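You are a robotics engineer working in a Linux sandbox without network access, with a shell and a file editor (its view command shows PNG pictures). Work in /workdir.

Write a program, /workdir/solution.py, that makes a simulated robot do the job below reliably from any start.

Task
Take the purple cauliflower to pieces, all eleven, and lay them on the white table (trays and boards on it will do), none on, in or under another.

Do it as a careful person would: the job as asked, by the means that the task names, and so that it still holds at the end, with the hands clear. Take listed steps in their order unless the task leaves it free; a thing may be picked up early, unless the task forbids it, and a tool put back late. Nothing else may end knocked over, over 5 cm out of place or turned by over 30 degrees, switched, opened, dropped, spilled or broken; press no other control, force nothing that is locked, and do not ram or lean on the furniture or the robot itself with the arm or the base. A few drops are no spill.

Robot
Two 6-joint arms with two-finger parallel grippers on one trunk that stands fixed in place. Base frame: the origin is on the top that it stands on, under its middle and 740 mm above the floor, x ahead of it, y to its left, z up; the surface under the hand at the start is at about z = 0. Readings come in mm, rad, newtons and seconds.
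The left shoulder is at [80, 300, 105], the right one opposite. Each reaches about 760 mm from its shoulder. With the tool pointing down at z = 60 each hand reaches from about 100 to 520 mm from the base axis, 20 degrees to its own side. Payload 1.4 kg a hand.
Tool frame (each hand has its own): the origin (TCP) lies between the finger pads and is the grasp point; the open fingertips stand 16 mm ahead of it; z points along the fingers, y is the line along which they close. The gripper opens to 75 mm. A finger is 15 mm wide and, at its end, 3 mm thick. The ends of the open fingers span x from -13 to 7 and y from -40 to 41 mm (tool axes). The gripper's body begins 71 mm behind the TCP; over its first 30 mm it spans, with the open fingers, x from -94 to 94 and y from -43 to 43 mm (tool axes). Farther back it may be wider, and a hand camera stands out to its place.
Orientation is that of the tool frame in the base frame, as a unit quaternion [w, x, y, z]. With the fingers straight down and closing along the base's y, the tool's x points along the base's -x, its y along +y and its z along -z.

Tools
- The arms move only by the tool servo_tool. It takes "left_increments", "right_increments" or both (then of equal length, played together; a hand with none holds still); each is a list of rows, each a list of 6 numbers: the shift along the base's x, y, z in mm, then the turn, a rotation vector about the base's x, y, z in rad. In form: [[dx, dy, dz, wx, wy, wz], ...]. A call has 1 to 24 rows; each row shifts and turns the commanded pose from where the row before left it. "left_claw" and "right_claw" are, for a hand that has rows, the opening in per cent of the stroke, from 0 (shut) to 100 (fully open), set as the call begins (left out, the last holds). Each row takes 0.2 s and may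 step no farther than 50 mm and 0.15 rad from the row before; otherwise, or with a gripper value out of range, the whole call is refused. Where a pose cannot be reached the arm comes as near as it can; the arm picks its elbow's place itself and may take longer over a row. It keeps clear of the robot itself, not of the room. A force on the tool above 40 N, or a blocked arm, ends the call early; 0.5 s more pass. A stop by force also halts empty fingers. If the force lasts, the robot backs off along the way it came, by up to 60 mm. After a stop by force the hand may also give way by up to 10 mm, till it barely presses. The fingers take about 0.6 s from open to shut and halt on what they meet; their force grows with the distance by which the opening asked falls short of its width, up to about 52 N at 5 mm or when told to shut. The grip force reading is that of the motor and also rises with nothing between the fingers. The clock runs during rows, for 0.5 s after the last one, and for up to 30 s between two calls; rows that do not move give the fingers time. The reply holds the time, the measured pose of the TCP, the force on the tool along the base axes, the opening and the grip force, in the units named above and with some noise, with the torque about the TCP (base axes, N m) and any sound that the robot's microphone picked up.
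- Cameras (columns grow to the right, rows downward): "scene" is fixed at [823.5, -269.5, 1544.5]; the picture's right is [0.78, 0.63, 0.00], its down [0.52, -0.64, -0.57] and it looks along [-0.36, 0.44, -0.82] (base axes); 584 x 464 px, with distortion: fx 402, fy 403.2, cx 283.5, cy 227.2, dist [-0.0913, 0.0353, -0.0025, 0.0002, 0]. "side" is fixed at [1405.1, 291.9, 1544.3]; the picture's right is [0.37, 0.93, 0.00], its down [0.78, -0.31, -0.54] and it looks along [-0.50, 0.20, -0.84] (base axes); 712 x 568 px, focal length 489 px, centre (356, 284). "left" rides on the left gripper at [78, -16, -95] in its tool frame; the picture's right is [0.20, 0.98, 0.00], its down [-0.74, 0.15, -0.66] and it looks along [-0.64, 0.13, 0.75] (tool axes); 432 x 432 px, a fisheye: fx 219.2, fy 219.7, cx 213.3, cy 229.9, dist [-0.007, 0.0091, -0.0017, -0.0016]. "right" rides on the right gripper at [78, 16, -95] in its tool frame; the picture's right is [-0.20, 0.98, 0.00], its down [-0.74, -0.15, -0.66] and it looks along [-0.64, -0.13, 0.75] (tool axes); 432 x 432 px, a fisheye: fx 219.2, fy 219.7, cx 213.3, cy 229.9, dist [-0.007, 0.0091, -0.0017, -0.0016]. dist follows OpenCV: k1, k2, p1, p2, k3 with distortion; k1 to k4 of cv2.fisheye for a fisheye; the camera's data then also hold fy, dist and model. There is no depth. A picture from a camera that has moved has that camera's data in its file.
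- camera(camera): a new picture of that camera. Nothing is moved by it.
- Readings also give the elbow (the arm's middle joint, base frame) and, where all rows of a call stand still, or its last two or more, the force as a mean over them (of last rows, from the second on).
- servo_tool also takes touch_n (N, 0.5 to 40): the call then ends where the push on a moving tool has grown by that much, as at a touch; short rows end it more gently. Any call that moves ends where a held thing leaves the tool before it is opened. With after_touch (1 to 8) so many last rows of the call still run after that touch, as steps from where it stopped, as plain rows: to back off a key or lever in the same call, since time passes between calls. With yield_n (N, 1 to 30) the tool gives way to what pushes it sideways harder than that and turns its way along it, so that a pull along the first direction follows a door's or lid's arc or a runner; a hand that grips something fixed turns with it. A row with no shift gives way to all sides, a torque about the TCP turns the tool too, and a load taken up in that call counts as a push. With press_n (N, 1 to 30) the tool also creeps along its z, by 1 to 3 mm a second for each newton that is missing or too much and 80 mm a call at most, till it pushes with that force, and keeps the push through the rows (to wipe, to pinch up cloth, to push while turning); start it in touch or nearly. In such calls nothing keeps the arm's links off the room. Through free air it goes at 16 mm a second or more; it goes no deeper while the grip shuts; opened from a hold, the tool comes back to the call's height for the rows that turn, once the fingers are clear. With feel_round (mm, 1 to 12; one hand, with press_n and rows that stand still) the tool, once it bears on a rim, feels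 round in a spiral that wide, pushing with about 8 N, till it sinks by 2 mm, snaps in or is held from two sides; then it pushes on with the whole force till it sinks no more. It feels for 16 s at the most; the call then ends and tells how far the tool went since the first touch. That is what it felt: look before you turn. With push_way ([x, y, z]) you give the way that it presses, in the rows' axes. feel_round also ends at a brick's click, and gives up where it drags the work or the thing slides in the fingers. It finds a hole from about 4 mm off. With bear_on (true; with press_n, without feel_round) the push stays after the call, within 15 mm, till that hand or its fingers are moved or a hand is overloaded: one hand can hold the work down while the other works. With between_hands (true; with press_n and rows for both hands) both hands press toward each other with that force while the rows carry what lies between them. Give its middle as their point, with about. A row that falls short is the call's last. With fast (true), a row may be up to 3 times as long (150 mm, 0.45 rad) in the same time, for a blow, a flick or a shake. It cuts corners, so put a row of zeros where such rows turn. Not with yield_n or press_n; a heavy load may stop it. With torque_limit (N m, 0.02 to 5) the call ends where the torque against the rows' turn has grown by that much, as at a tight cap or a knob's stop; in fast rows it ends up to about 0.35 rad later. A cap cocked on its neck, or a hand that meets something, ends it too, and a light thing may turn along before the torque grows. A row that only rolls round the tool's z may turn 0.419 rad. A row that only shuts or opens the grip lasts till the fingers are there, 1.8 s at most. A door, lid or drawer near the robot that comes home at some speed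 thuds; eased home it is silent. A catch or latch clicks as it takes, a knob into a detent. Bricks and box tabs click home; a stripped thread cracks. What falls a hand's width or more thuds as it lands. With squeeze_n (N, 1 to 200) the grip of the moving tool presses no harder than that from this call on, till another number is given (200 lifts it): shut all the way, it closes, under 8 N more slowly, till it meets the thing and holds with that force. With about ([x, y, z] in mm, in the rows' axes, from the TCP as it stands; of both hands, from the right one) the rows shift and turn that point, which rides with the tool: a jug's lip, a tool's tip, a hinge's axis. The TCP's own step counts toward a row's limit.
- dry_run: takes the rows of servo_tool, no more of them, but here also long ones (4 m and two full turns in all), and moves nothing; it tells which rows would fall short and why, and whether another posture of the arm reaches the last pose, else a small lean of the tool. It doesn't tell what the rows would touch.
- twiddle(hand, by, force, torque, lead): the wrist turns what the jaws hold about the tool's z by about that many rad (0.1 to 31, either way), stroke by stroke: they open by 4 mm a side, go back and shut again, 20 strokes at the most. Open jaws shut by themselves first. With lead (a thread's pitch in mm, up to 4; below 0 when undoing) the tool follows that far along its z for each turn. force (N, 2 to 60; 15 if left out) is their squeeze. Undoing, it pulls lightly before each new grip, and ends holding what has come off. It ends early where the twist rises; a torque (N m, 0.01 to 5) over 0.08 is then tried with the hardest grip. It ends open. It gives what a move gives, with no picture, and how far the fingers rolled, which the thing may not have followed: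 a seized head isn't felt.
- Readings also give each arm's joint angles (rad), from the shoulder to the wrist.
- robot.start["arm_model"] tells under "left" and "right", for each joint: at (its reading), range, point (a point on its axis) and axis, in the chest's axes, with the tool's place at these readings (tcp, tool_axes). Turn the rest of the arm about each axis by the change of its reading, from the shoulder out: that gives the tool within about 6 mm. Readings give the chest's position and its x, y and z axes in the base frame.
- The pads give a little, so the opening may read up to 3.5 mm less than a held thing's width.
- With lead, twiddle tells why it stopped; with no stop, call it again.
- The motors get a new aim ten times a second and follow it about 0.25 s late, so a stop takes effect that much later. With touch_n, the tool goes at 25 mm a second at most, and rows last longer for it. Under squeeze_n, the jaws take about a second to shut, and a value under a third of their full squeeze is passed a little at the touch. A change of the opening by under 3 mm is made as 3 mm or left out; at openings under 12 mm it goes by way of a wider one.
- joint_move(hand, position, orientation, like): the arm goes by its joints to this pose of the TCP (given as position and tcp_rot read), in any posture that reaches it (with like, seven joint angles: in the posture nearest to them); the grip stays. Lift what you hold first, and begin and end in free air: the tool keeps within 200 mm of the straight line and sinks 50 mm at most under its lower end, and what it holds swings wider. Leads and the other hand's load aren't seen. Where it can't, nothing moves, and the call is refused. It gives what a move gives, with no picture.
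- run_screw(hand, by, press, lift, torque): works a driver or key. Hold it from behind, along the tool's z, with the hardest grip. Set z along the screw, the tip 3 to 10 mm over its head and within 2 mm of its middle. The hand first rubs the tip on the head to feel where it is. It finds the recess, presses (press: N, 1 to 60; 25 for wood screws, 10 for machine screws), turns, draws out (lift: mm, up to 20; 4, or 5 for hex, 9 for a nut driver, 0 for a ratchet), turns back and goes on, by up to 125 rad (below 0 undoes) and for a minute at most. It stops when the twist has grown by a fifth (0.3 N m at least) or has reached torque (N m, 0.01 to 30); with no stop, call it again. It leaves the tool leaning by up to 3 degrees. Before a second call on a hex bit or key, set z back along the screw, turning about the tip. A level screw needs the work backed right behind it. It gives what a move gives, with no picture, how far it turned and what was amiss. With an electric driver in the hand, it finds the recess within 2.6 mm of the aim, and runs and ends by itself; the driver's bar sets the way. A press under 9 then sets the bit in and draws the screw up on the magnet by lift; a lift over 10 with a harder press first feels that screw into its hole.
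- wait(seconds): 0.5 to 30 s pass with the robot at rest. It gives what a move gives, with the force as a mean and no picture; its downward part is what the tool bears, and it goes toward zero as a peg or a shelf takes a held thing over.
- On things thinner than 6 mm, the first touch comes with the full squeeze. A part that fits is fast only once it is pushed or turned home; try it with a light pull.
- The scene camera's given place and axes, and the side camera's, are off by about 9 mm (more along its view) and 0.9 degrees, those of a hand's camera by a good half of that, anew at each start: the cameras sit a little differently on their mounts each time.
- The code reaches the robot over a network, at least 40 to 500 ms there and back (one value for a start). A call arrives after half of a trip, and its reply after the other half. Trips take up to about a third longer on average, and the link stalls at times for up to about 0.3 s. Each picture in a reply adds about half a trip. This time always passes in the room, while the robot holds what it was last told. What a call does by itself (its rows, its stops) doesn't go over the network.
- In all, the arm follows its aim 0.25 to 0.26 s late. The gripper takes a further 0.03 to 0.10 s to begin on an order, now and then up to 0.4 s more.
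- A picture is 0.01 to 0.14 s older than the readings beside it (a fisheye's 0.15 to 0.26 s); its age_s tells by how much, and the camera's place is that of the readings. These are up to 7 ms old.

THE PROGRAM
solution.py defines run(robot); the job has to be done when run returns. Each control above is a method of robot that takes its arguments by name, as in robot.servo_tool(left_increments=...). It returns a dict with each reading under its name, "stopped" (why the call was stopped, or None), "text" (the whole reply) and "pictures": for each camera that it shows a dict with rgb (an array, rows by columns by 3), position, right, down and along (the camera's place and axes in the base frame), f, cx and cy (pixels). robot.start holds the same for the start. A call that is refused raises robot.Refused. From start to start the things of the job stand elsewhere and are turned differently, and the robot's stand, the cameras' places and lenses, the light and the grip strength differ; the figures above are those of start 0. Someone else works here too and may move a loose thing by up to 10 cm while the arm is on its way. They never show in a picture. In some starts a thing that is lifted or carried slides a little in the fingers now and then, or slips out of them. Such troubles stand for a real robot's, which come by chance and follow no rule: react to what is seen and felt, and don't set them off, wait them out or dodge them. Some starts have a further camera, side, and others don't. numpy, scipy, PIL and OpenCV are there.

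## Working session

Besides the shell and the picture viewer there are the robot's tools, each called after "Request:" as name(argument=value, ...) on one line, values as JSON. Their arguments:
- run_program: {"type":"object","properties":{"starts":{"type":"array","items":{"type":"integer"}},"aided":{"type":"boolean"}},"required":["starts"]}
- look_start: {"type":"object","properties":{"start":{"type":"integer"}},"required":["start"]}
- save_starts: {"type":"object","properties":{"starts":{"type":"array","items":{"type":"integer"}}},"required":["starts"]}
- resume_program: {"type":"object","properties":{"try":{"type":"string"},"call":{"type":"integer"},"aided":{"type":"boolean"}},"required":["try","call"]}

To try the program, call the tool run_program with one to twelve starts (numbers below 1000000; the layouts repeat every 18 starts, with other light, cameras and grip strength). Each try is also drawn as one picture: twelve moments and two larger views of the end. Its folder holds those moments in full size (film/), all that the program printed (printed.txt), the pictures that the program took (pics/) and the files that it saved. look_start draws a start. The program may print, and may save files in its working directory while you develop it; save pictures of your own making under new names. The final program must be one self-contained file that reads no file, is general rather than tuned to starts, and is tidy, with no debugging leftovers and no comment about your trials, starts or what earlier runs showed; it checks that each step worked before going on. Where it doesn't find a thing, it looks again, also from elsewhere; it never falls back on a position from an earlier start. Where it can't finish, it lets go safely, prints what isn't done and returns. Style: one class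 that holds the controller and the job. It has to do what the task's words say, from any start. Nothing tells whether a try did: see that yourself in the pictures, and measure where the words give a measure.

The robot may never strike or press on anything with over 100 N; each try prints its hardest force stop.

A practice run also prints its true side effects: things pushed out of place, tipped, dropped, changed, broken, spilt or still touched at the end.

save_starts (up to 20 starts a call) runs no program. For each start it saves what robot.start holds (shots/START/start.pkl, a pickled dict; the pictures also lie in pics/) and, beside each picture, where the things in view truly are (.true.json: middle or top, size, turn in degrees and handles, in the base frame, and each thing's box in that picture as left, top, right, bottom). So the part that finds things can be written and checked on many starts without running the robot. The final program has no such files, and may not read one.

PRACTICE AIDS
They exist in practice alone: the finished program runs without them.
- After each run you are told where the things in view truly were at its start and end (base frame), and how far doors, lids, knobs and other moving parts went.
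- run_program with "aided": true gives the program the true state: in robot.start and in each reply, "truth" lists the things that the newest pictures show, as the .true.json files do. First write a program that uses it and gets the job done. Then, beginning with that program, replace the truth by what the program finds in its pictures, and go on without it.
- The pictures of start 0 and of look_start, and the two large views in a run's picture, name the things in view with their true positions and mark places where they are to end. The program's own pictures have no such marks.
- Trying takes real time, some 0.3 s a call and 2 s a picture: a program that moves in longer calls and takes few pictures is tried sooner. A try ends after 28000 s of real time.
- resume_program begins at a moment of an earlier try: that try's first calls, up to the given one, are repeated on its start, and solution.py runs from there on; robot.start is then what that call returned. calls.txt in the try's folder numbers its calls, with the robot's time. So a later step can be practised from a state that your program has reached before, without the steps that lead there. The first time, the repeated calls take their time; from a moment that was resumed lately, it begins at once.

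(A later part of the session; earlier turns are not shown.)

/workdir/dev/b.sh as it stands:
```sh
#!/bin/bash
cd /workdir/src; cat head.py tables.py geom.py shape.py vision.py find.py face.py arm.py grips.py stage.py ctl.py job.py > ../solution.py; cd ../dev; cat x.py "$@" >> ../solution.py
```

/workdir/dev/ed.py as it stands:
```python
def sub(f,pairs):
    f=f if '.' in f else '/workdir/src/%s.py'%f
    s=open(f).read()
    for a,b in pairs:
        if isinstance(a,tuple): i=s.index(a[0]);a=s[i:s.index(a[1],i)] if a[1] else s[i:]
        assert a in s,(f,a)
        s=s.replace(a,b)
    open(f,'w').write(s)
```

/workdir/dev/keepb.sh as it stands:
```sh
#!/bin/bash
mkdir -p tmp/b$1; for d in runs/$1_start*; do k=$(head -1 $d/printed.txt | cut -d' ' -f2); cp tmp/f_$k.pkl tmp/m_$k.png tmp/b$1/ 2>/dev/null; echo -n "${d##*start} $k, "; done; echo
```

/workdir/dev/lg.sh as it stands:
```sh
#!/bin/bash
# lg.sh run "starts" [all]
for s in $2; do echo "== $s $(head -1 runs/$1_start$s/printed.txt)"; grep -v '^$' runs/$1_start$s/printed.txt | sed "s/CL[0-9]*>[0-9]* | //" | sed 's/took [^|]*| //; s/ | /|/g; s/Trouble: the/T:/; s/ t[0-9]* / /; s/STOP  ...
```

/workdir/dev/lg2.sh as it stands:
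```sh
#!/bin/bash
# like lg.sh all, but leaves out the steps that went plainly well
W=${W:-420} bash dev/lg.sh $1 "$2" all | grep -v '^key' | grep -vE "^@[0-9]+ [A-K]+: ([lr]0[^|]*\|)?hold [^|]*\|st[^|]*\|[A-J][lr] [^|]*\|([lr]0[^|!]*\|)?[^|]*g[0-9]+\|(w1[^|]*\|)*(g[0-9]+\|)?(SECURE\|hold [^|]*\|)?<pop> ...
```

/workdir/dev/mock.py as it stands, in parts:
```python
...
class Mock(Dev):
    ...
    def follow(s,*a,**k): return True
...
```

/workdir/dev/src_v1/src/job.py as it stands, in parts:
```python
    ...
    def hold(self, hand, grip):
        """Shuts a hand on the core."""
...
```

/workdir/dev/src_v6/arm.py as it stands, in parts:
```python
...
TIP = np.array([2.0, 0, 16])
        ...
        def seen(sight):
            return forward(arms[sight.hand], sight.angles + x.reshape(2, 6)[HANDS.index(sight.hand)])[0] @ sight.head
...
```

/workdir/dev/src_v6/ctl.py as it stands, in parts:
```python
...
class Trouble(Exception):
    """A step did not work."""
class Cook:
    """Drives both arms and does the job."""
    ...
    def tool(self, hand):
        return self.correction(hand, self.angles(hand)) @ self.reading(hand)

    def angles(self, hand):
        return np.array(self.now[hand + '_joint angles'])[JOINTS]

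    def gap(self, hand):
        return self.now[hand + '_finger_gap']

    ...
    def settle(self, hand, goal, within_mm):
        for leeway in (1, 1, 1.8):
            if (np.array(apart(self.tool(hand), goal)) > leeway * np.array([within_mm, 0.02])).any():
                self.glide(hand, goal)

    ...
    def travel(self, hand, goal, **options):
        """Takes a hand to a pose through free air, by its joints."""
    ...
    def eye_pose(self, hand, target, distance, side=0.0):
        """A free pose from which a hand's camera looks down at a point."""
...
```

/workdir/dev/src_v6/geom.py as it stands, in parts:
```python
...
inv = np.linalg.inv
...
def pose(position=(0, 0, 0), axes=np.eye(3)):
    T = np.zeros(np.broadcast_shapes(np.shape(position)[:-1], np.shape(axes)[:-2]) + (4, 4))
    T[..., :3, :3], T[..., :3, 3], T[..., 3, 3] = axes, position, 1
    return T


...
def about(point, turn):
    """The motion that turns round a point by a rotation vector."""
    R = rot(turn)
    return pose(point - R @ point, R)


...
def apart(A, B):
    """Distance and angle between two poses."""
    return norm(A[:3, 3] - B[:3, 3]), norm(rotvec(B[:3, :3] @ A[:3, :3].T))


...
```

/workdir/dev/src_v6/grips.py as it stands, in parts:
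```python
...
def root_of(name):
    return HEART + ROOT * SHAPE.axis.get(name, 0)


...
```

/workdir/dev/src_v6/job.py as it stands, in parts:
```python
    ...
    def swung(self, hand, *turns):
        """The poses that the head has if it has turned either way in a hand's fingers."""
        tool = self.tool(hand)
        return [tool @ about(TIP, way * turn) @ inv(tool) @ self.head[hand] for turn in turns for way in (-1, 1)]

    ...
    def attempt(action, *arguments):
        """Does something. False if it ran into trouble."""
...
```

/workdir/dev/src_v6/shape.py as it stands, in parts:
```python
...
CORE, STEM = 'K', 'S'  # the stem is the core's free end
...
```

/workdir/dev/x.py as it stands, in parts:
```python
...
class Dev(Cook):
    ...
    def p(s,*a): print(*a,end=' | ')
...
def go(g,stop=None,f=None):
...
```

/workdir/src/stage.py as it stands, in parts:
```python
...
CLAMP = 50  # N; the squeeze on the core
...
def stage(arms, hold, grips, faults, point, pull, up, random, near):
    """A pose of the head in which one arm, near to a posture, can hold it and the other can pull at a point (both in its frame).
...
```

```bash
cd /workdir; python3 - <<'E'
import sys; sys.path.insert(0,'dev')
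from ed import sub
sub('job',[
("""        self.travel(hand, self.eye_pose(hand, np.array([*target, 0.0]), 330), **{hand + '_claw': 100})
""","""        self.attempt(lambda: self.travel(hand, self.eye_pose(hand, np.array([*target, 0.0]), 330), **{hand + '_claw': 100}))
"""),
('''"""Takes an empty hand over a point of the table. Returns the patches that it sees."""''','''"""Takes an empty hand over a point of the table, if it can get there. Returns the patches that it sees."""'''),
("        self.jaws(holder, 0, 2, squeeze_n=CLAMP)\n",""),
(("    def swung(self","    def holds_well"),'''    def swung(self, hand, *turns):
        """The poses that the head has, as a hand sees it, if it has turned either way in the fingers that carry it."""
        grip = self.head[hand] @ inv(self.head[self.carrier]) @ self.tool(self.carrier)
        return [grip @ about(TIP, way * turn) @ inv(grip) @ self.head[hand] for turn in turns for way in (-1, 1)]

    def see_face(self, hand):
        """Looks at the cut face from a hand that is at the core. False if it is not seen."""
        return (self.follow(hand, (5, 0.12), face=True)
                or self.follow(hand, (5, 0.12), face=True, guesses=self.swung(hand, 0.3 * X, 0.25 * Y, 0.5 * Y)))

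'''),
("""        seen = self.follow(hand, (5, 0.12), face=True) or self.follow(hand, (5, 0.12), face=True, guesses=self.swung(hand, 0.3 * X, 0.3 * Y))
""","""        seen = self.see_face(hand)
"""),
("""            for _ in range(2):
                self.follow(hand, (4, 0.08), face=True)
                self.settle(hand, self.head[hand] @ self.hold.pose, 1.5)
            self.jaws(hand, 0, 7, squeeze_n=10)
""","""            for leeway in (0.33, 0.17):
                before = self.head[hand]
                if not self.see_face(hand) or apart(before, self.head[hand])[1] > leeway:
                    raise Trouble('the head swings in the fingers')
                self.settle(hand, self.head[hand] @ self.hold.pose, 1.5)
            self.jaws(hand, 0, 7, squeeze_n=10)
            if self.gap(hand) > 43:
                break
"""),
("""            self.travel(hand, pose(70 * Z) @ place)
""","""            self.travel(hand, pose(70 * Z) @ place)
            if self.gap(hand) < 8:
                raise Trouble('the piece fell out of the fingers')
"""),
("""        T, pick, _ = stage([self.arm[carrier], self.arm[free]], hold, np.array([grip.pose for grip in grips]), np.array(faults),
                           root_of(grips[0].name), pull, Z if self.held == CORE else 25 * self.head[carrier][2, :3], self.random,
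                           self.angles(carrier))
""","""        up = (5 if self.loose else 1) * Z if self.held == CORE else 25 * self.head[carrier][2, :3]
        T, pick, _ = stage([self.arm[carrier], self.arm[free]], hold, np.array([grip.pose for grip in grips]), np.array(faults),
                           root_of(grips[0].name), pull, up, self.random, self.angles(carrier))
"""),
])
sub('grips',[("[0.96, 0, 0.25], 39, 12, 19)","[0.96, 0, 0.25], 39, 12, 18)"),("Z, 64, 0, 25)","Z, 64, 0, 31)")])
E
cat > dev/f2.py <<'E'
TAG='d'
def jaws(s,h,gap,rows=4,**o):
    r=Cook.jaws(s,h,gap,rows,**o)
    if o.get('squeeze_n')==10: s.p('lg%.1f'%s.gap(h))
    return r
Dev.jaws=jaws
def run(robot):
    VERB[0]=1;g=Dev(robot);go(g,lambda s:sum(s.failures.values())>16)
E
sed -i 's/sed "s\/CL\[0-9\]\*>\[0-9\]\* | \/\/"/sed "s\/lg3[0-9.]* | \/\/"/' dev/lg.sh; grep -o 'lg3.\{20\}' dev/lg.sh; python3 dev/mock.py 0 | tail -15
```

```text
lg3[0-9.]* | //" | sed 
@328 t743 AK: st6 364,-7,186 up0.7 | A l f0.0 s-1  | Trouble: the fingers caught on something else

@348 t793 AK: INSPECT | st0 342,5,92 up0.9 | 
@351 t801 AK: st7 363,-20,184 up0.7 | A l f0.0 s-1  | Trouble: the fingers caught on something else

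@370 t845 AK: INSPECT | st0 341,7,93 up0.9 | 
@373 t852 AK: st8 382,4,194 up0.8 | A l f0.4 s-1  | Trouble: the fingers caught on something else

@392 t896 AK: INSPECT | st0 344,4,92 up0.9 | 
@395 t903 AK: st6 366,-5,186 up0.7 | A l f0.0 s-1  | lay 157,-84 | 
@418 t956 K: INSPECT | st0 341,4,94 up0.9 | 
@423 t970 K: 
@424 t974 K: lay 278,-160 | SURVEY | Not sure: only 1 of the 10 florets are seen lying apart on the table.

end K t1017 cpu24
```

```bash
cd /workdir; bash dev/b.sh f2.py; python3 -c "import ast;ast.parse(open('solution.py').read())"
```

```text
(no output)
```

Request:
run_program(starts=[102,103,104,105,106,107,108,109,110,111,112,113])

```text
start 102: the program ran to its end; ended at 819 s after 409 calls; force stops 0; side effects: none; picture: runs/150_start102/film.png
truly, at the start (base frame, mm): white table top [331.0, 45.0, 0.0], turned -180.0 degrees; purple cauliflower middle [360.0, -97.0, 31.0], turned -171.0 degrees; purple floret middle [299.0, -107.0, 30.0], turned -171.0 degrees; purple floret middle [310.0, -104.0, 55.0], turned -171.0 degrees; purple floret middle [307.0, -81.0, 33.0], turned -171.0 degrees; purple floret middle [335.0, -101.0, 71.0], turned -171.0 degrees; purple floret middle [328.0, -78.0, 56.0], turned -171.0 degrees; purple floret middle [330.0, -62.0, 32.0], turned -171.0 degrees; purple floret middle [361.0, -90.0, 67.0], turned -171.0 degrees; purple floret middle [356.0, -63.0, 38.0], turned -171.0 degrees; purple floret middle [379.0, -91.0, 55.0], turned -171.0 degrees; purple floret middle [376.0, -72.0, 35.0], turned -171.0 degrees; yellow parts board middle [337.0, -83.0, 6.0], turned 9.0 degrees; nut mill body middle [325.0, 245.0, -189.0], turned 0.0 degrees
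truly, at the end (base frame, mm): white table top [331.0, 45.0, 0.0], turned -180.0 degrees; purple cauliflower middle [356.0, 200.0, 9.0], turned -22.0 degrees; purple floret middle [192.0, 44.0, 22.0], turned -152.0 degrees; purple floret middle [337.0, -231.0, 14.0], turned 98.0 degrees; purple floret middle [303.0, 93.0, 26.0], turned -132.0 degrees; purple floret middle [455.0, -249.0, 27.0], turned 180.0 degrees; purple floret middle [161.0, -100.0, 17.0], turned -98.0 degrees; purple floret middle [421.0, -134.0, 39.0], turned 17.0 degrees; purple floret middle [550.0, -225.0, 14.0], turned 124.0 degrees; purple floret middle [699.0, -11.0, 13.0], turned 100.0 degrees; purple floret middle [286.0, -153.0, 26.0], turned -45.0 degrees; purple floret middle [548.0, -89.0, 20.0], turned 47.0 degrees; yellow parts board middle [337.0, -83.0, 6.0], turned 9.0 degrees

start 103: the program ran to its end; ended at 854 s after 388 calls; force stops 0; side effects: none; picture: runs/150_start103/film.png
truly, at the start (base frame, mm): white table top [345.0, -31.0, 0.0], turned 90.0 degrees; purple cauliflower middle [201.0, 0.0, 31.0], turned 98.0 degrees; purple floret middle [192.0, 62.0, 30.0], turned 98.0 degrees; purple floret middle [195.0, 51.0, 55.0], turned 98.0 degrees; purple floret middle [218.0, 53.0, 33.0], turned 98.0 degrees; purple floret middle [198.0, 25.0, 71.0], turned 98.0 degrees; purple floret middle [221.0, 32.0, 56.0], turned 98.0 degrees; purple floret middle [236.0, 30.0, 32.0], turned 98.0 degrees; purple floret middle [208.0, -1.0, 67.0], turned 98.0 degrees; purple floret middle [235.0, 4.0, 38.0], turned 98.0 degrees; purple floret middle [207.0, -19.0, 55.0], turned 98.0 degrees; purple floret middle [225.0, -16.0, 35.0], turned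 98.0 degrees; yellow parts board middle [216.0, 23.0, 6.0], turned -82.0 degrees
truly, at the end (base frame, mm): white table top [345.0, -31.0, 0.0], turned 90.0 degrees; purple cauliflower middle [430.0, 226.0, 9.0], turned -20.0 degrees; purple floret middle [223.0, -52.0, 34.0], turned -163.0 degrees; purple floret middle [531.0, -192.0, 14.0], turned 104.0 degrees; purple floret middle [345.0, -30.0, 26.0], turned -143.0 degrees; purple floret middle [350.0, 154.0, 14.0], turned -172.0 degrees; purple floret middle [449.0, -4.0, 17.0], turned -90.0 degrees; purple floret middle [240.0, -181.0, 12.0], turned 169.0 degrees; purple floret middle [416.0, -248.0, 20.0], turned -73.0 degrees; purple floret middle [524.0, -92.0, 13.0], turned -38.0 degrees; purple floret middle [298.0, -185.0, 14.0], turned 160.0 degrees; purple floret middle [440.0, -136.0, 20.0], turned 40.0 degrees; yellow parts board middle [215.0, 23.0, 6.0], turned -82.0 degrees

start 104: the program ran to its end; ended at 733 s after 378 calls; force stops 0; side effects: none; picture: runs/150_start104/film.png
truly, at the start (base frame, mm): white table top [345.0, -31.0, 0.0], turned 90.0 degrees; purple cauliflower middle [201.0, -46.0, 31.0], turned 95.0 degrees; purple floret middle [196.0, 16.0, 30.0], turned 95.0 degrees; purple floret middle [198.0, 5.0, 55.0], turned 95.0 degrees; purple floret middle [221.0, 6.0, 33.0], turned 95.0 degrees; purple floret middle [199.0, -21.0, 71.0], turned 95.0 degrees; purple floret middle [223.0, -15.0, 56.0], turned 95.0 degrees; purple floret middle [238.0, -18.0, 32.0], turned 95.0 degrees; purple floret middle [209.0, -47.0, 67.0], turned 95.0 degrees; purple floret middle [235.0, -44.0, 38.0], turned 95.0 degrees; purple floret middle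 [206.0, -65.0, 55.0], turned 95.0 degrees; purple floret middle [225.0, -63.0, 35.0], turned 95.0 degrees; yellow parts board middle [217.0, -23.0, 6.0], turned -85.0 degrees
truly, at the end (base frame, mm): white table top [345.0, -31.0, 0.0], turned 90.0 degrees; purple cauliflower middle [308.0, 229.0, 9.0], turned -19.0 degrees; purple floret middle [194.0, 22.0, 34.0], turned -158.0 degrees; purple floret middle [362.0, -257.0, 26.0], turned -61.0 degrees; purple floret middle [234.0, -76.0, 38.0], turned -139.0 degrees; purple floret middle [461.0, 264.0, 14.0], turned 168.0 degrees; purple floret middle [230.0, -190.0, 16.0], turned -109.0 degrees; purple floret middle [390.0, -28.0, 13.0], turned -141.0 degrees; purple floret middle [439.0, -258.0, 14.0], turned 120.0 degrees; purple floret middle [517.0, -164.0, 16.0], turned 151.0 degrees; purple floret middle [535.0, -255.0, 14.0], turned -66.0 degrees; purple floret middle [440.0, -124.0, 20.0], turned 21.0 degrees; yellow parts board middle [217.0, -24.0, 6.0], turned -85.0 degrees
truly, parts that move: window handle turns from 0 (shut) to 90 (open) degrees: 0 at the start, 0 to 0 on the way, 0 at the end

start 105: the program ran to its end; ended at 880 s after 391 calls; force stops 0; side effects: none; picture: runs/150_start105/film.png
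truly, at the start (base frame, mm): white table top [345.0, -81.0, 0.0], turned 90.0 degrees; purple cauliflower middle [194.0, -41.0, 31.0], turned 95.0 degrees; purple floret middle [190.0, 21.0, 30.0], turned 95.0 degrees; purple floret middle [192.0, 10.0, 55.0], turned 95.0 degrees; purple floret middle [215.0, 11.0, 33.0], turned 95.0 degrees; purple floret middle [193.0, -16.0, 71.0], turned 95.0 degrees; purple floret middle [217.0, -10.0, 56.0], turned 95.0 degrees; purple floret middle [232.0, -13.0, 32.0], turned 95.0 degrees; purple floret middle [202.0, -42.0, 67.0], turned 95.0 degrees; purple floret middle [229.0, -39.0, 38.0], turned 95.0 degrees; purple floret middle [199.0, -60.0, 55.0], turned 95.0 degrees; purple floret middle [218.0, -58.0, 35.0], turned 95.0 degrees; yellow parts board middle [211.0, -19.0, 6.0], turned -85.0 degrees; crank knob middle [305.0, -300.0, -222.0], turned 90.0 degrees; crank nut middle [400.0, -315.0, -234.0], turned 90.0 degrees; green hopper middle [395.0, -190.0, -220.0], turned -90.0 degrees
truly, at the end (base frame, mm): white table top [345.0, -81.0, 0.0], turned 90.0 degrees; purple cauliflower middle [294.0, 216.0, 9.0], turned -20.0 degrees; purple floret middle [188.0, -103.0, 34.0], turned -172.0 degrees; purple floret middle [356.0, -230.0, 27.0], turned -71.0 degrees; purple floret middle [334.0, -51.0, 26.0], turned -155.0 degrees; purple floret middle [474.0, 240.0, 27.0], turned 173.0 degrees; purple floret middle [234.0, -186.0, 16.0], turned -93.0 degrees; purple floret middle [534.0, -32.0, 27.0], turned 24.0 degrees; purple floret middle [466.0, -263.0, 14.0], turned 121.0 degrees; purple floret middle [407.0, -129.0, 13.0], turned -39.0 degrees; purple floret middle [565.0, -260.0, 14.0], turned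 -78.0 degrees; purple floret middle [564.0, -135.0, 8.0], turned -144.0 degrees; yellow parts board middle [211.0, -19.0, 6.0], turned -85.0 degrees

start 106: the program ran to its end; ended at 786 s after 393 calls; force stops 0; side effects: none; picture: runs/150_start106/film.png
truly, at the start (base frame, mm): white table top [345.0, -31.0, 0.0], turned 90.0 degrees; purple cauliflower middle [199.0, 7.0, 31.0], turned 107.0 degrees; purple floret middle [180.0, 66.0, 30.0], turned 107.0 degrees; purple floret middle [185.0, 56.0, 55.0], turned 107.0 degrees; purple floret middle [207.0, 62.0, 33.0], turned 107.0 degrees; purple floret middle [192.0, 31.0, 71.0], turned 107.0 degrees; purple floret middle [214.0, 42.0, 56.0], turned 107.0 degrees; purple floret middle [206.0, 7.0, 67.0], turned 107.0 degrees; purple floret middle [232.0, 16.0, 38.0], turned 107.0 degrees; purple floret middle [207.0, -11.0, 55.0], turned 107.0 degrees; purple floret middle [225.0, -5.0, 35.0], turned 107.0 degrees; yellow parts board middle [210.0, 32.0, 6.0], turned -73.0 degrees; blue parts board middle [305.0, 115.0, -231.0], turned -90.0 degrees
truly, at the end (base frame, mm): white table top [345.0, -31.0, 0.0], turned 90.0 degrees; purple cauliflower middle [399.0, 234.0, 9.0], turned -14.0 degrees; purple floret middle [249.0, -218.0, 22.0], turned 152.0 degrees; purple floret middle [369.0, -227.0, 21.0], turned -38.0 degrees; purple floret middle [198.0, -129.0, 15.0], turned 61.0 degrees; purple floret middle [324.0, 140.0, 14.0], turned 179.0 degrees; purple floret middle [279.0, -156.0, 16.0], turned -89.0 degrees; purple floret middle [434.0, -46.0, 13.0], turned -149.0 degrees; purple floret middle [442.0, -251.0, 20.0], turned -77.0 degrees; purple floret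 middle [496.0, -143.0, 16.0], turned 159.0 degrees; purple floret middle [531.0, -259.0, 14.0], turned 142.0 degrees; purple floret middle [402.0, -163.0, 20.0], turned 32.0 degrees; yellow parts board middle [210.0, 32.0, 6.0], turned -73.0 degrees
truly, parts that move: window handle turns from 0 (shut) to 90 (open) degrees: 0 at the start, 0 to 0 on the way, 0 at the end

start 107: the program ran to its end; ended at 790 s after 398 calls; force stops 0; side effects: none; picture: runs/150_start107/film.png
truly, at the start (base frame, mm): white table top [345.0, 69.0, 0.0], turned 90.0 degrees; purple cauliflower middle [187.0, -8.0, 31.0], turned 104.0 degrees; purple floret middle [171.0, 52.0, 30.0], turned 104.0 degrees; purple floret middle [176.0, 42.0, 55.0], turned 104.0 degrees; purple floret middle [198.0, 46.0, 33.0], turned 104.0 degrees; purple floret middle [181.0, 16.0, 71.0], turned 104.0 degrees; purple floret middle [203.0, 26.0, 56.0], turned 104.0 degrees; purple floret middle [195.0, -8.0, 67.0], turned 104.0 degrees; purple floret middle [220.0, -1.0, 38.0], turned 104.0 degrees; purple floret middle [195.0, -26.0, 55.0], turned 104.0 degrees; purple floret middle [213.0, -21.0, 35.0], turned 104.0 degrees; yellow parts board middle [199.0, 17.0, 6.0], turned -76.0 degrees; vinegar cruet middle [275.0, -690.0, 46.0], turned 90.0 degrees
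truly, at the end (base frame, mm): white table top [345.0, 69.0, 0.0], turned 90.0 degrees; purple cauliflower middle [554.0, 170.0, 9.0], turned -18.0 degrees; purple floret middle [144.0, -36.0, 34.0], turned -155.0 degrees; purple floret middle [330.0, -249.0, 27.0], turned -73.0 degrees; purple floret middle [248.0, -29.0, 38.0], turned -143.0 degrees; purple floret middle [424.0, 249.0, 14.0], turned -125.0 degrees; purple floret middle [381.0, -39.0, 16.0], turned -91.0 degrees; purple floret middle [296.0, -159.0, 27.0], turned 28.0 degrees; purple floret middle [425.0, -242.0, 20.0], turned -75.0 degrees; purple floret middle [392.0, -144.0, 13.0], turned -43.0 degrees; purple floret middle [538.0, -250.0, 14.0], turned -75.0 degrees; purple floret middle [550.0, -134.0, 8.0], turned -138.0 degrees; yellow parts board middle [199.0, 17.0, 6.0], turned -76.0 degrees; vinegar cruet middle [275.0, -690.0, 46.0], turned 90.0 degrees
truly, parts that move: window handle turns from 0 (shut) to 90 (open) degrees: 0 at the start, 0 to 0 on the way, 0 at the end

start 108: the program ran to its end; ended at 1278 s after 603 calls; force stops 0; side effects: cf core is still touched; picture: runs/150_start108/film.png
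truly, at the start (base frame, mm): white table top [468.0, -45.0, 0.0], turned 0.0 degrees; purple cauliflower middle [436.0, 103.0, 31.0], turned 4.0 degrees; purple floret middle [498.0, 108.0, 30.0], turned 4.0 degrees; purple floret middle [487.0, 105.0, 55.0], turned 4.0 degrees; purple floret middle [488.0, 82.0, 33.0], turned 4.0 degrees; purple floret middle [461.0, 104.0, 71.0], turned 4.0 degrees; purple floret middle [467.0, 81.0, 56.0], turned 4.0 degrees; purple floret middle [464.0, 65.0, 32.0], turned 4.0 degrees; purple floret middle [435.0, 95.0, 67.0], turned 4.0 degrees; purple floret middle [438.0, 69.0, 38.0], turned 4.0 degrees; purple floret middle [417.0, 98.0, 55.0], turned 4.0 degrees; purple floret middle [419.0, 80.0, 35.0], turned 4.0 degrees; yellow parts board middle [458.0, 87.0, 6.0], turned -176.0 degrees
truly, at the end (base frame, mm): white table top [468.0, -45.0, 0.0], turned 0.0 degrees; purple cauliflower middle [288.0, 21.0, 240.0], turned 14.0 degrees; purple floret middle [320.0, 29.0, 188.0], turned 14.0 degrees; purple floret middle [452.0, -221.0, 14.0], turned 145.0 degrees; purple floret middle [314.0, 3.0, 194.0], turned 14.0 degrees; purple floret middle [288.0, 276.0, 12.0], turned -138.0 degrees; purple floret middle [435.0, 16.0, 27.0], turned 84.0 degrees; purple floret middle [297.0, -15.0, 212.0], turned 14.0 degrees; purple floret middle [299.0, -63.0, 14.0], turned 114.0 degrees; purple floret middle [635.0, -185.0, 13.0], turned 132.0 degrees; purple floret middle [379.0, -257.0, 20.0], turned -84.0 degrees; purple floret middle [583.0, -196.0, 20.0], turned 21.0 degrees; yellow parts board middle [459.0, 87.0, 6.0], turned -176.0 degrees
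truly, parts that move: window handle turns from 0 (shut) to 90 (open) degrees: 0 at the start, 0 to 0 on the way, 0 at the end

start 109: the program ran to its end; ended at 766 s after 373 calls; force stops 0; side effects: none; picture: runs/150_start109/film.png
truly, at the start (base frame, mm): white table top [345.0, -31.0, 0.0], turned 90.0 degrees; purple cauliflower middle [187.0, -32.0, 31.0], turned 87.0 degrees; purple floret middle [191.0, 30.0, 30.0], turned 87.0 degrees; purple floret middle [191.0, 19.0, 55.0], turned 87.0 degrees; purple floret middle [214.0, 17.0, 33.0], turned 87.0 degrees; purple floret middle [189.0, -7.0, 71.0], turned 87.0 degrees; purple floret middle [213.0, -5.0, 56.0], turned 87.0 degrees; purple floret middle [228.0, -10.0, 32.0], turned 87.0 degrees; purple floret middle [194.0, -34.0, 67.0], turned 87.0 degrees; purple floret middle [221.0, -35.0, 38.0], turned 87.0 degrees; purple floret middle [189.0, -52.0, 55.0], turned 87.0 degrees; purple floret middle [208.0, -52.0, 35.0], turned 87.0 degrees; crank knob middle [305.0, -250.0, -222.0], turned 90.0 degrees; yellow parts board middle [206.0, -12.0, 6.0], turned -93.0 degrees; grinding ring middle [310.0, 195.0, -231.0], turned -90.0 degrees; green hopper middle [395.0, -140.0, -220.0], turned -90.0 degrees
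truly, at the end (base frame, mm): white table top [345.0, -31.0, 0.0], turned 90.0 degrees; purple cauliflower middle [372.0, 237.0, 9.0], turned -17.0 degrees; purple floret middle [203.0, 49.0, 34.0], turned -159.0 degrees; purple floret middle [553.0, -234.0, 14.0], turned 92.0 degrees; purple floret middle [217.0, -62.0, 38.0], turned -138.0 degrees; purple floret middle [295.0, 142.0, 27.0], turned 139.0 degrees; purple floret middle [356.0, -73.0, 16.0], turned -87.0 degrees; purple floret middle [238.0, -193.0, 12.0], turned 165.0 degrees; purple floret middle [420.0, -250.0, 20.0], turned -76.0 degrees; purple floret middle [483.0, -47.0, 13.0], turned -33.0 degrees; purple floret middle [347.0, -199.0, 21.0], turned -72.0 degrees; purple floret middle [489.0, -118.0, 8.0], turned -140.0 degrees; yellow parts board middle [206.0, -12.0, 6.0], turned -93.0 degrees

start 110: the program ran to its end; ended at 1110 s after 456 calls; force stops 0; side effects: none; picture: runs/150_start110/film.png
truly, at the start (base frame, mm): white table top [345.0, -31.0, 0.0], turned 90.0 degrees; purple cauliflower middle [202.0, -36.0, 31.0], turned 114.0 degrees; purple floret middle [177.0, 21.0, 30.0], turned 114.0 degrees; purple floret middle [183.0, 11.0, 55.0], turned 114.0 degrees; purple floret middle [204.0, 20.0, 33.0], turned 114.0 degrees; purple floret middle [193.0, -13.0, 71.0], turned 114.0 degrees; purple floret middle [213.0, 0.0, 56.0], turned 114.0 degrees; purple floret middle [228.0, 3.0, 32.0], turned 114.0 degrees; purple floret middle [210.0, -35.0, 67.0], turned 114.0 degrees; purple floret middle [234.0, -23.0, 38.0], turned 114.0 degrees; purple floret middle [213.0, -52.0, 55.0], turned 114.0 degrees; purple floret middle [231.0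, -44.0, 35.0], turned 114.0 degrees; yellow parts board middle [210.0, -9.0, 6.0], turned -66.0 degrees
truly, at the end (base frame, mm): white table top [345.0, -31.0, 0.0], turned 90.0 degrees; purple cauliflower middle [415.0, 99.0, 9.0], turned -38.0 degrees; purple floret middle [189.0, 0.0, 34.0], turned -153.0 degrees; purple floret middle [548.0, -114.0, 21.0], turned -27.0 degrees; purple floret middle [239.0, -150.0, 26.0], turned -155.0 degrees; purple floret middle [162.0, -95.0, 32.0], turned 109.0 degrees; purple floret middle [476.0, -26.0, 16.0], turned -95.0 degrees; purple floret middle [420.0, -163.0, 27.0], turned 20.0 degrees; purple floret middle [438.0, -225.0, 20.0], turned -67.0 degrees; purple floret middle [383.0, -95.0, 13.0], turned -30.0 degrees; purple floret middle [318.0, -187.0, 14.0], turned 152.0 degrees; purple floret middle [635.0, -202.0, 8.0], turned -148.0 degrees; yellow parts board middle [210.0, -9.0, 6.0], turned -66.0 degrees

start 111: the program ran to its end; ended at 869 s after 411 calls; force stops 0; side effects: none; picture: runs/150_start111/film.png
truly, at the start (base frame, mm): white table top [345.0, 69.0, 0.0], turned 90.0 degrees; purple cauliflower middle [195.0, 64.0, 31.0], turned 93.0 degrees; purple floret middle [194.0, 89.0, 71.0], turned 93.0 degrees; purple floret middle [218.0, 93.0, 56.0], turned 93.0 degrees; purple floret middle [203.0, 62.0, 67.0], turned 93.0 degrees; purple floret middle [229.0, 64.0, 38.0], turned 93.0 degrees; purple floret middle [199.0, 44.0, 55.0], turned 93.0 degrees; purple floret middle [218.0, 46.0, 35.0], turned 93.0 degrees; yellow parts board middle [212.0, 85.0, 6.0], turned -87.0 degrees; vinegar cruet middle [275.0, -690.0, 46.0], turned 90.0 degrees
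truly, at the end (base frame, mm): white table top [345.0, 69.0, 0.0], turned 90.0 degrees; purple cauliflower middle [482.0, 231.0, 9.0], turned -15.0 degrees; purple floret middle [219.0, -92.0, 22.0], turned -170.0 degrees; purple floret middle [392.0, -244.0, 27.0], turned -71.0 degrees; purple floret middle [394.0, -57.0, 26.0], turned -150.0 degrees; purple floret middle [367.0, 187.0, 27.0], turned 153.0 degrees; purple floret middle [301.0, -148.0, 16.0], turned -103.0 degrees; purple floret middle [595.0, -254.0, 27.0], turned 9.0 degrees; purple floret middle [492.0, -244.0, 20.0], turned -75.0 degrees; purple floret middle [247.0, -239.0, 13.0], turned -48.0 degrees; purple floret middle [410.0, -145.0, 14.0], turned 163.0 degrees; purple floret middle [593.0, -143.0, 8.0], turned -138.0 degrees; yellow parts board middle [212.0, 85.0, 6.0], turned -87.0 degrees; vinegar cruet middle [275.0, -690.0, 46.0], turned 90.0 degrees

start 112: the program ran to its end; ended at 858 s after 390 calls; force stops 0; side effects: none; picture: runs/150_start112/film.png
truly, at the start (base frame, mm): white table top [345.0, -31.0, 0.0], turned 90.0 degrees; purple cauliflower middle [179.0, -9.0, 31.0], turned 85.0 degrees; purple floret middle [184.0, 53.0, 30.0], turned 85.0 degrees; purple floret middle [184.0, 41.0, 55.0], turned 85.0 degrees; purple floret middle [207.0, 39.0, 33.0], turned 85.0 degrees; purple floret middle [181.0, 16.0, 71.0], turned 85.0 degrees; purple floret middle [205.0, 17.0, 56.0], turned 85.0 degrees; purple floret middle [186.0, -12.0, 67.0], turned 85.0 degrees; purple floret middle [213.0, -13.0, 38.0], turned 85.0 degrees; purple floret middle [180.0, -29.0, 55.0], turned 85.0 degrees; purple floret middle [199.0, -30.0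, 35.0], turned 85.0 degrees; yellow parts board middle [198.0, 10.0, 6.0], turned -95.0 degrees
truly, at the end (base frame, mm): white table top [345.0, -31.0, 0.0], turned 90.0 degrees; purple cauliflower middle [416.0, 247.0, 9.0], turned -11.0 degrees; purple floret middle [217.0, -53.0, 34.0], turned -165.0 degrees; purple floret middle [541.0, -236.0, 14.0], turned -158.0 degrees; purple floret middle [322.0, -72.0, 26.0], turned -153.0 degrees; purple floret middle [273.0, 194.0, 14.0], turned 163.0 degrees; purple floret middle [256.0, -165.0, 16.0], turned -94.0 degrees; purple floret middle [497.0, -22.0, 13.0], turned -150.0 degrees; purple floret middle [443.0, -216.0, 13.0], turned -17.0 degrees; purple floret middle [428.0, -132.0, 13.0], turned -34.0 degrees; purple floret middle [320.0, -251.0, 14.0], turned -71.0 degrees; purple floret middle [596.0, -122.0, 8.0], turned -148.0 degrees; yellow parts board middle [198.0, 10.0, 6.0], turned -95.0 degrees

start 113: the program ran to its end; ended at 892 s after 420 calls; force stops 0; side effects: none; picture: runs/150_start113/film.png
truly, at the start (base frame, mm): white table top [345.0, -131.0, 0.0], turned 90.0 degrees; purple cauliflower middle [193.0, -142.0, 31.0], turned 93.0 degrees; purple floret middle [189.0, -81.0, 30.0], turned 93.0 degrees; purple floret middle [192.0, -92.0, 55.0], turned 93.0 degrees; purple floret middle [215.0, -91.0, 33.0], turned 93.0 degrees; purple floret middle [192.0, -118.0, 71.0], turned 93.0 degrees; purple floret middle [216.0, -113.0, 56.0], turned 93.0 degrees; purple floret middle [231.0, -116.0, 32.0], turned 93.0 degrees; purple floret middle [200.0, -144.0, 67.0], turned 93.0 degrees; purple floret middle [227.0, -142.0, 38.0], turned 93.0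 degrees; purple floret middle [197.0, -162.0, 55.0], turned 93.0 degrees; purple floret middle [216.0, -161.0, 35.0], turned 93.0 degrees; yellow parts board middle [210.0, -121.0, 6.0], turned -87.0 degrees; crank knob middle [305.0, -350.0, -222.0], turned 90.0 degrees; green hopper middle [395.0, -240.0, -220.0], turned -90.0 degrees; blue parts board middle [305.0, -265.0, -244.0], turned -90.0 degrees
truly, at the end (base frame, mm): white table top [345.0, -131.0, 0.0], turned 90.0 degrees; purple cauliflower middle [339.0, 244.0, 9.0], turned -20.0 degrees; purple floret middle [179.0, 40.0, 22.0], turned -152.0 degrees; purple floret middle [392.0, -218.0, 27.0], turned -60.0 degrees; purple floret middle [281.0, 62.0, 26.0], turned -135.0 degrees; purple floret middle [475.0, 276.0, 12.0], turned -144.0 degrees; purple floret middle [336.0, -99.0, 16.0], turned -85.0 degrees; purple floret middle [251.0, -189.0, 25.0], turned -163.0 degrees; purple floret middle [481.0, -292.0, 14.0], turned 107.0 degrees; purple floret middle [479.0, -48.0, 13.0], turned -35.0 degrees; purple floret middle [420.0, -129.0, 14.0], turned 165.0 degrees; purple floret middle [593.0, -193.0, 20.0], turned 24.0 degrees; yellow parts board middle [210.0, -121.0, 6.0], turned -87.0 degrees
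```

```bash
cd /workdir; bash dev/keepb.sh 150; W=520 bash dev/lg2.sh 150 "102 103 104 105 106 107 109 110 111 112 113"
```

```text
102 d7164, 103 d5627, 104 d5615, 105 d5723, 106 d2019, 107 d5442, 108 d1095, 109 d4981, 110 d5195, 111 d2355, 112 d6084, 113 d6088, 
== 102 key d7164
@31 ABCEFGHIJK: Gl f1.8 s1 c6|-16,-12,69/10,-12,76 g23|Trouble: a pose is out of reach
@47 ABCEFGHIJK: new 355,-117|id l 355,-117,30 True 0.79 370,-133,11 yaw-176 up -0.00,0.00,1.00|
@51 ABCEFGHIJK: Sr f7.5 s-1 c8|-40,3,1/-40,-24,1 g24|g23|r0.36 2,1,1 1° |
@90 ABCEFGHIJK: INSPECT|hold 0.68 -2,-2,1 0,1,1° g37.0|st0 311,13,88 up0.9|0.64|
@157 ACEFHIJK: hold 0.71 -3,-1,2 0,1,-2° g36.3|st8 369,46,155 up0.5|Ir f0.0 s1|-34,-18,23/-4,-18,38 g31|g25|BLOCKEDl|<pop>|+F21 (19:17) g22,36|lay 283,-152|
@188 ACEFHJK: hold 0.80 -2,-1,1 -3,0,-2° g36.1|st20 388,150,254 up0.9|Jr f11.4 s-1|-21,-33,2/-22,-33,47 g42|g41|SECURE|HOLD 0.73 -12,-1,4 0,-2,0° g34.3|lg36.1|HOLD 0.72 -7,-2,-2 1,-3,0° g35.2|<pop>|<pop, thud, thud>|+F22 (20:20) g34,35|lay 532,-104|
@243 ACEFHK: INSPECT|HOLD 0.65 -8,-1,-1 -1,-1,-1° g34.8|st0 301,7,99 up1.0|CENSUS ACEFK|0.67|
@343 AK: HOLD 0.79 -8,0,-2 -5,-1,-1° g34.3|st5 318,39,103 up0.3|Ar f0.0 s1|59,-10,1/59,-10,32 g28|g26|SECURE|hold 0.76 2,-2,2 0,2,-1° g36.3|<pop>|+F21 (19:20) g25,36|lay 193,43|
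@383 K: INSPECT|HOLD 0.78 5,-2,0 0,4,-2° g36.1|st0 327,12,93 up0.9|0.00|
@390 K: lay 356,203|SURVEY|6|7|6|7|
END @409 cpu56 K
== 103 key d5627
@170 ACEFHJK: hold 0.83 -1,-2,0 -3,-2,-2° g36.5|st22 398,97,285 up0.9|Jr f11.4 s-1|-21,-33,3/-22,-33,47 g41|g38|SECURE|hold 0.59 2,-2,-2 1,1,0° g37.2|<pop>|<pop>|+F22 (20:20) g34,37|lay 417,-144|
@209 ACEFHK: INSPECT|hold 0.61 3,-2,-3 -1,5,1° g36.8|st0 315,3,86 up1.0|0.57|
@216 ACEFHK: hold 0.64 4,-1,-5 -2,5,0° g36.8|st13 317,25,306 up0.7|Hr f0.0 s1|-7,-43,3/-7,-43,48 g42|g38|+F10 (8:5) wig g38,37|lay 527,-98|
@364 K: INSPECT|HOLD 0.88 5,0,-5 -8,7,-2° g36.3|st0 316,8,77 up0.9|0.00|
@371 K: new 410,31|lay 419,241|SURVEY|5|7|7|7|
END @388 cpu46 K
== 104 key d5615
@233 ACEFK: hold 0.51 0,-1,1 -1,-2,0° g36.4|st4 269,75,192 up0.6|Er f0.4 s1|2,-49,40/30,-27,46 g33|<pop>|g30|+F10 (9:0) wig g27,36|lay 260,-195|
@352 K: INSPECT|HOLD 0.81 1,2,-1 -10,-1,-4° g35.6|st0 319,10,78 up0.9|0.00|
@359 K: lay 321,241|SURVEY|4|7|7|6|
END @378 cpu44 K
== 105 key d5723
@39 ABCEFGHIJK: Gr f0.4 s-1 c0|r0.66 -10,25,5 1° |-16,-14,69/10,-14,75 g23|g20|r0.37 -2,-3,-1 3° |
@167 ACEFHJK: hold 0.72 -2,-1,-1 -3,-6,-3° g35.6|st22 391,172,260 up0.9|Jr f11.4 s-1|-22,-33,4/-22,-33,48 g41|g40|SECURE|hold 0.53 1,-2,3 0,1,1° g36.4|<pop>|<pop>|+F20 (17:18) g32,36|lay 537,-155|
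@209 ACEFHK: INSPECT|hold 0.62 0,-3,3 0,1,2° g36.4|st0 313,9,94 up1.0|0.57|
@216 ACEFHK: hold 0.62 1,-2,1 -2,2,1° g36.0|st13 335,41,320 up0.7|Hr f0.0 s1|-6,-44,6/-8,-43,48 g39|g37|+F8 (20:0) g37,36|lay 433,-130|
@366 K: INSPECT|HOLD 0.86 3,1,1 -7,5,-2° g34.2|st0 307,12,80 up0.9|0.00|
@373 K: lay 303,231|SURVEY|6|7|6|7|
END @391 cpu46 K
== 106 key d2019
@175 ACEFHJK: hold 0.70 -2,-1,-1 -3,-7,-3° g36.3|st22 282,56,408 up0.4|Jr f9.3 s-1|-20,-35,5/-20,-35,43 g35|g33|SECURE|HOLD 0.69 14,-3,-18 -2,-2,1° g37.0|lg37.6|hold 0.64 0,-3,0 0,0,1° g37.2|<pop>|+F20 (17:20) g33,37|lay 409,-150|
@369 K: INSPECT|hold 0.81 -1,0,1 -6,1,-4° g35.2|st0 309,13,78 up0.9|0.00|
@376 K: lay 403,263|SURVEY|6|6|3|8|Not sure: only 9 of the 10 florets are seen lying apart on the table.
END @393 cpu46 K
== 107 key d5442
@164 ACEFHJK: hold 0.73 -2,-2,0 -2,-4,-2° g36.6|st21 399,152,292 up0.8|Jr f11.4 s-1|-20,-33,1/-20,-33,46 g41|g38|SECURE|hold 0.48 -1,-3,1 0,0,0° g36.9|<pop>|<pop>|+F24 (22:20) g34,37|lay 524,-148|
@206 ACEFHK: INSPECT|hold 0.60 -1,-2,0 3,5,-1° g36.6|st0 317,13,105 up1.0|0.58|
@213 ACEFHK: hold 0.58 2,-2,-1 -2,6,0° g36.6|st13 340,44,308 up0.7|Hr f0.0 s1|-10,-42,5/-11,-42,50 g41|g38|+F8 (24:1) g38,36|lay 418,-144|
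@331 AK: l0.63 -4,1,6 11° |HOLD 0.63 -1,4,-5 -22,0,-1° g33.9|st5 316,7,123 up0.1|Ar f0.0 s1|57,-12,-1/57,-13,30 g28|g26|SECURE|hold 0.73 1,-2,0 1,0,-1° g37.5|<pop>|+F21 (19:17) g26,37|new 358,-148|lay 162,-49|
@373 K: INSPECT|hold 0.69 3,-2,-2 -2,-1,-3° g36.6|st0 312,12,85 up0.9|0.00|
@380 K: new 547,-57|lay 568,186|SURVEY|5|5|9|9|
END @398 cpu47 K
== 109 key d4981
@347 K: INSPECT|hold 0.84 -3,1,-1 -8,3,-4° g35.0|st0 320,10,93 up0.9|0.00|
@354 K: lay 378,251|SURVEY|5|8|7|8|
END @373 cpu45 K
== 110 key d5195
@8 ABCDEFGHIJK: Dl f0.4 s1 c0|22,-35,68/19,-1,76 g32|w10 15,-33,66 g34|w12 2,-28,65 g34|w12 -8,-24,65 g35|w13 -20,-22,65 g35|w14 -28,-19,64 g35|<pop>|<snap>|w16 -37,-14,62 g36|<pop>|<snap>|w18 -46,-12,59 g37|l0.53 -6,8,0 5° |T: topmost floret is still fast
<pop>|
@47 ABCDEFGHIJK: new 218,-84 133,-95|id l 218,-84,30 True 0.61 183,-112,13 yaw94 up 0.00,0.01,1.00|
@90 ABCEFGHIJK: INSPECT|hold 0.63 0,-3,0 0,-1,-1° g37.2|st0 319,4,76 up0.9|0.66|
@157 ACEFHIJK: hold 0.72 -1,-1,2 -3,2,0° g36.9|st10 367,4,164 up0.5|Ir f0.0 s1|TRAVEL r -0.01,-0.27,1.69,0.81,1.50,-0.05 now -0.01,-0.27,1.69,0.81,1.50,-0.05 want 1.52,-0.27,2.82,-1.04,2.59,-1.04 other 0.47,-0.06,2.15,-0.07,0.86,0.30 ["left joints allow a turn about the tool's z of: [2.443, -1.745]"]|Trouble: no free way
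@161 ACEFHIJK: INSPECT|HOLD 0.63 2,1,5 -5,7,-3° g36.9|st0 315,4,85 up0.9|0.59|
@198 ACEFHJK: hold 0.60 -1,0,2 -2,2,-3° g36.6|st20 380,122,252 up0.9|Jr f11.4 s-1|-19,-33,1/-19,-33,47 g42|g40|SECURE|hold 0.53 2,-3,0 -1,1,0° g36.9|<pop>|STOP row 18 (right hand): arm was blocked (hand on something outside)|pull False F14 (10:10) wig g34,37|T: floret does not come off
@238 ACEFHJK: INSPECT|hold 0.48 0,-1,3 -1,3,-2° g36.3|st0 321,3,100 up1.0|0.58|
@275 ACEFHK: INSPECT|hold 0.51 0,-3,-2 1,4,-1° g36.3|st0 313,-2,96 up1.0|0.55|
@281 ACEFHK: hold 0.59 2,-1,0 -5,4,0° g36.3|st13 291,40,288 up0.7|Hr f0.0 s1|-8,-43,5/-8,-42,49 g41|g38|+F10 (8:7) wig g38,36|lay 391,-109|
@310 ACEFK: hold 0.56 2,1,0 -7,4,0° g36.0|st5 260,58,210 up0.9|Er f0.4 s1|6,-50,41/36,-28,49 g34|<pop>|g29|+F10 (9:1) wig g29,36|lay 479,-55|
@431 K: INSPECT|HOLD 0.83 2,3,-1 -13,4,-5° g35.3|st0 311,10,85 up1.0|0.00|
@438 K: lay 429,85|SURVEY|4|6|5|7|
END @456 cpu65 K
== 111 key d2355
@301 ACK: l0.42!|l0.44 -7,-8,-4 16° |HOLD 0.44 -8,-5,-8 -1,-13,6° g35.6|st10 386,6,152 up-0.2|Cr f0.4 s1|r0.53 -18,21,17 6° |r0.44 6,-6,-4 2° |T: fingers caught on something else
@324 ACK: INSPECT|l0.75 3,10,7 16° |hold 0.75 -4,1,0 -6,2,-1° g35.3|st0 313,15,71 up0.8|0.75|
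@386 K: INSPECT|hold 0.86 -3,1,0 -6,3,-5° g35.3|st0 312,13,88 up0.9|0.00|
@393 K: new 559,-71|lay 474,248|SURVEY|6|9|5|7|
END @411 cpu52 K
== 112 key d6084
@131 ACEFHIJK: hold 0.75 2,-2,1 -2,5,-1° g36.2|st10 370,-22,170 up0.5|Ir f0.0 s1|TRAVEL r 0.10,0.54,1.39,0.68,1.56,0.03 now 0.10,0.54,1.39,0.68,1.56,0.03 want 1.47,-0.26,2.82,-0.94,2.68,-1.14 other 0.56,0.03,2.09,-0.24,0.81,0.29 ["left joints allow a turn about the tool's z of: [2.269, -1.745]"]|Trouble: no free way
@138 ACEFHIJK: INSPECT|hold 0.68 1,-2,1 -4,5,0° g36.2|st0 324,6,81 up0.9|0.63|
@364 K: INSPECT|hold 0.85 2,0,-1 -7,3,-3° g35.0|st0 322,6,87 up0.9|0.00|
@371 K: lay 418,254|SURVEY|7|7|6|8|
END @390 cpu49 K
== 113 key d6088
@8 ABCDEFGHIJK: TURN|Dl f0.4 s1 c0|25,-35,70/21,-1,77 g32|yaw104|
@24 ABCDEFGHIJK: Dl f0.4 s1 c1|25,-35,69/22,-1,77 g32|<pop>|w10 17,-28,62 g34|l0.56 -11,5,-37 0° |lay 453,254|
@145 ACEFHIJK: hold 0.78 -1,-2,0 -3,-1,0° g36.8|st9 375,24,162 up0.5|Ir f0.0 s1|-35,-19,22/-4,-19,36 g30|g24|LEFTr|+F23 (21:18) g0,36|T: floret slipped out of the fingers
@175 ACEFHIJK: INSPECT|hold 0.63 -2,-1,3 0,3,-2° g36.5|st0 325,6,86 up0.8|0.61|
@213 ACEFHJK: hold 0.69 1,-2,0 -3,3,-2° g36.3|st20 386,117,252 up0.9|Jr f11.4 s-1|-20,-33,6/-20,-33,44 g35|g34|SECURE|l0.46 -6,-2,-2 4° |hold 0.46 4,-2,0 -1,1,0° g37.0|<pop>|+F22 (20:20) g34,37|lay 566,-201|
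@394 K: INSPECT|HOLD 0.83 7,-1,-3 -6,3,-2° g36.3|st0 322,10,90 up0.9|0.00|
@401 K: lay 330,256|SURVEY|5|7|7|7|
END @420 cpu53 K
```

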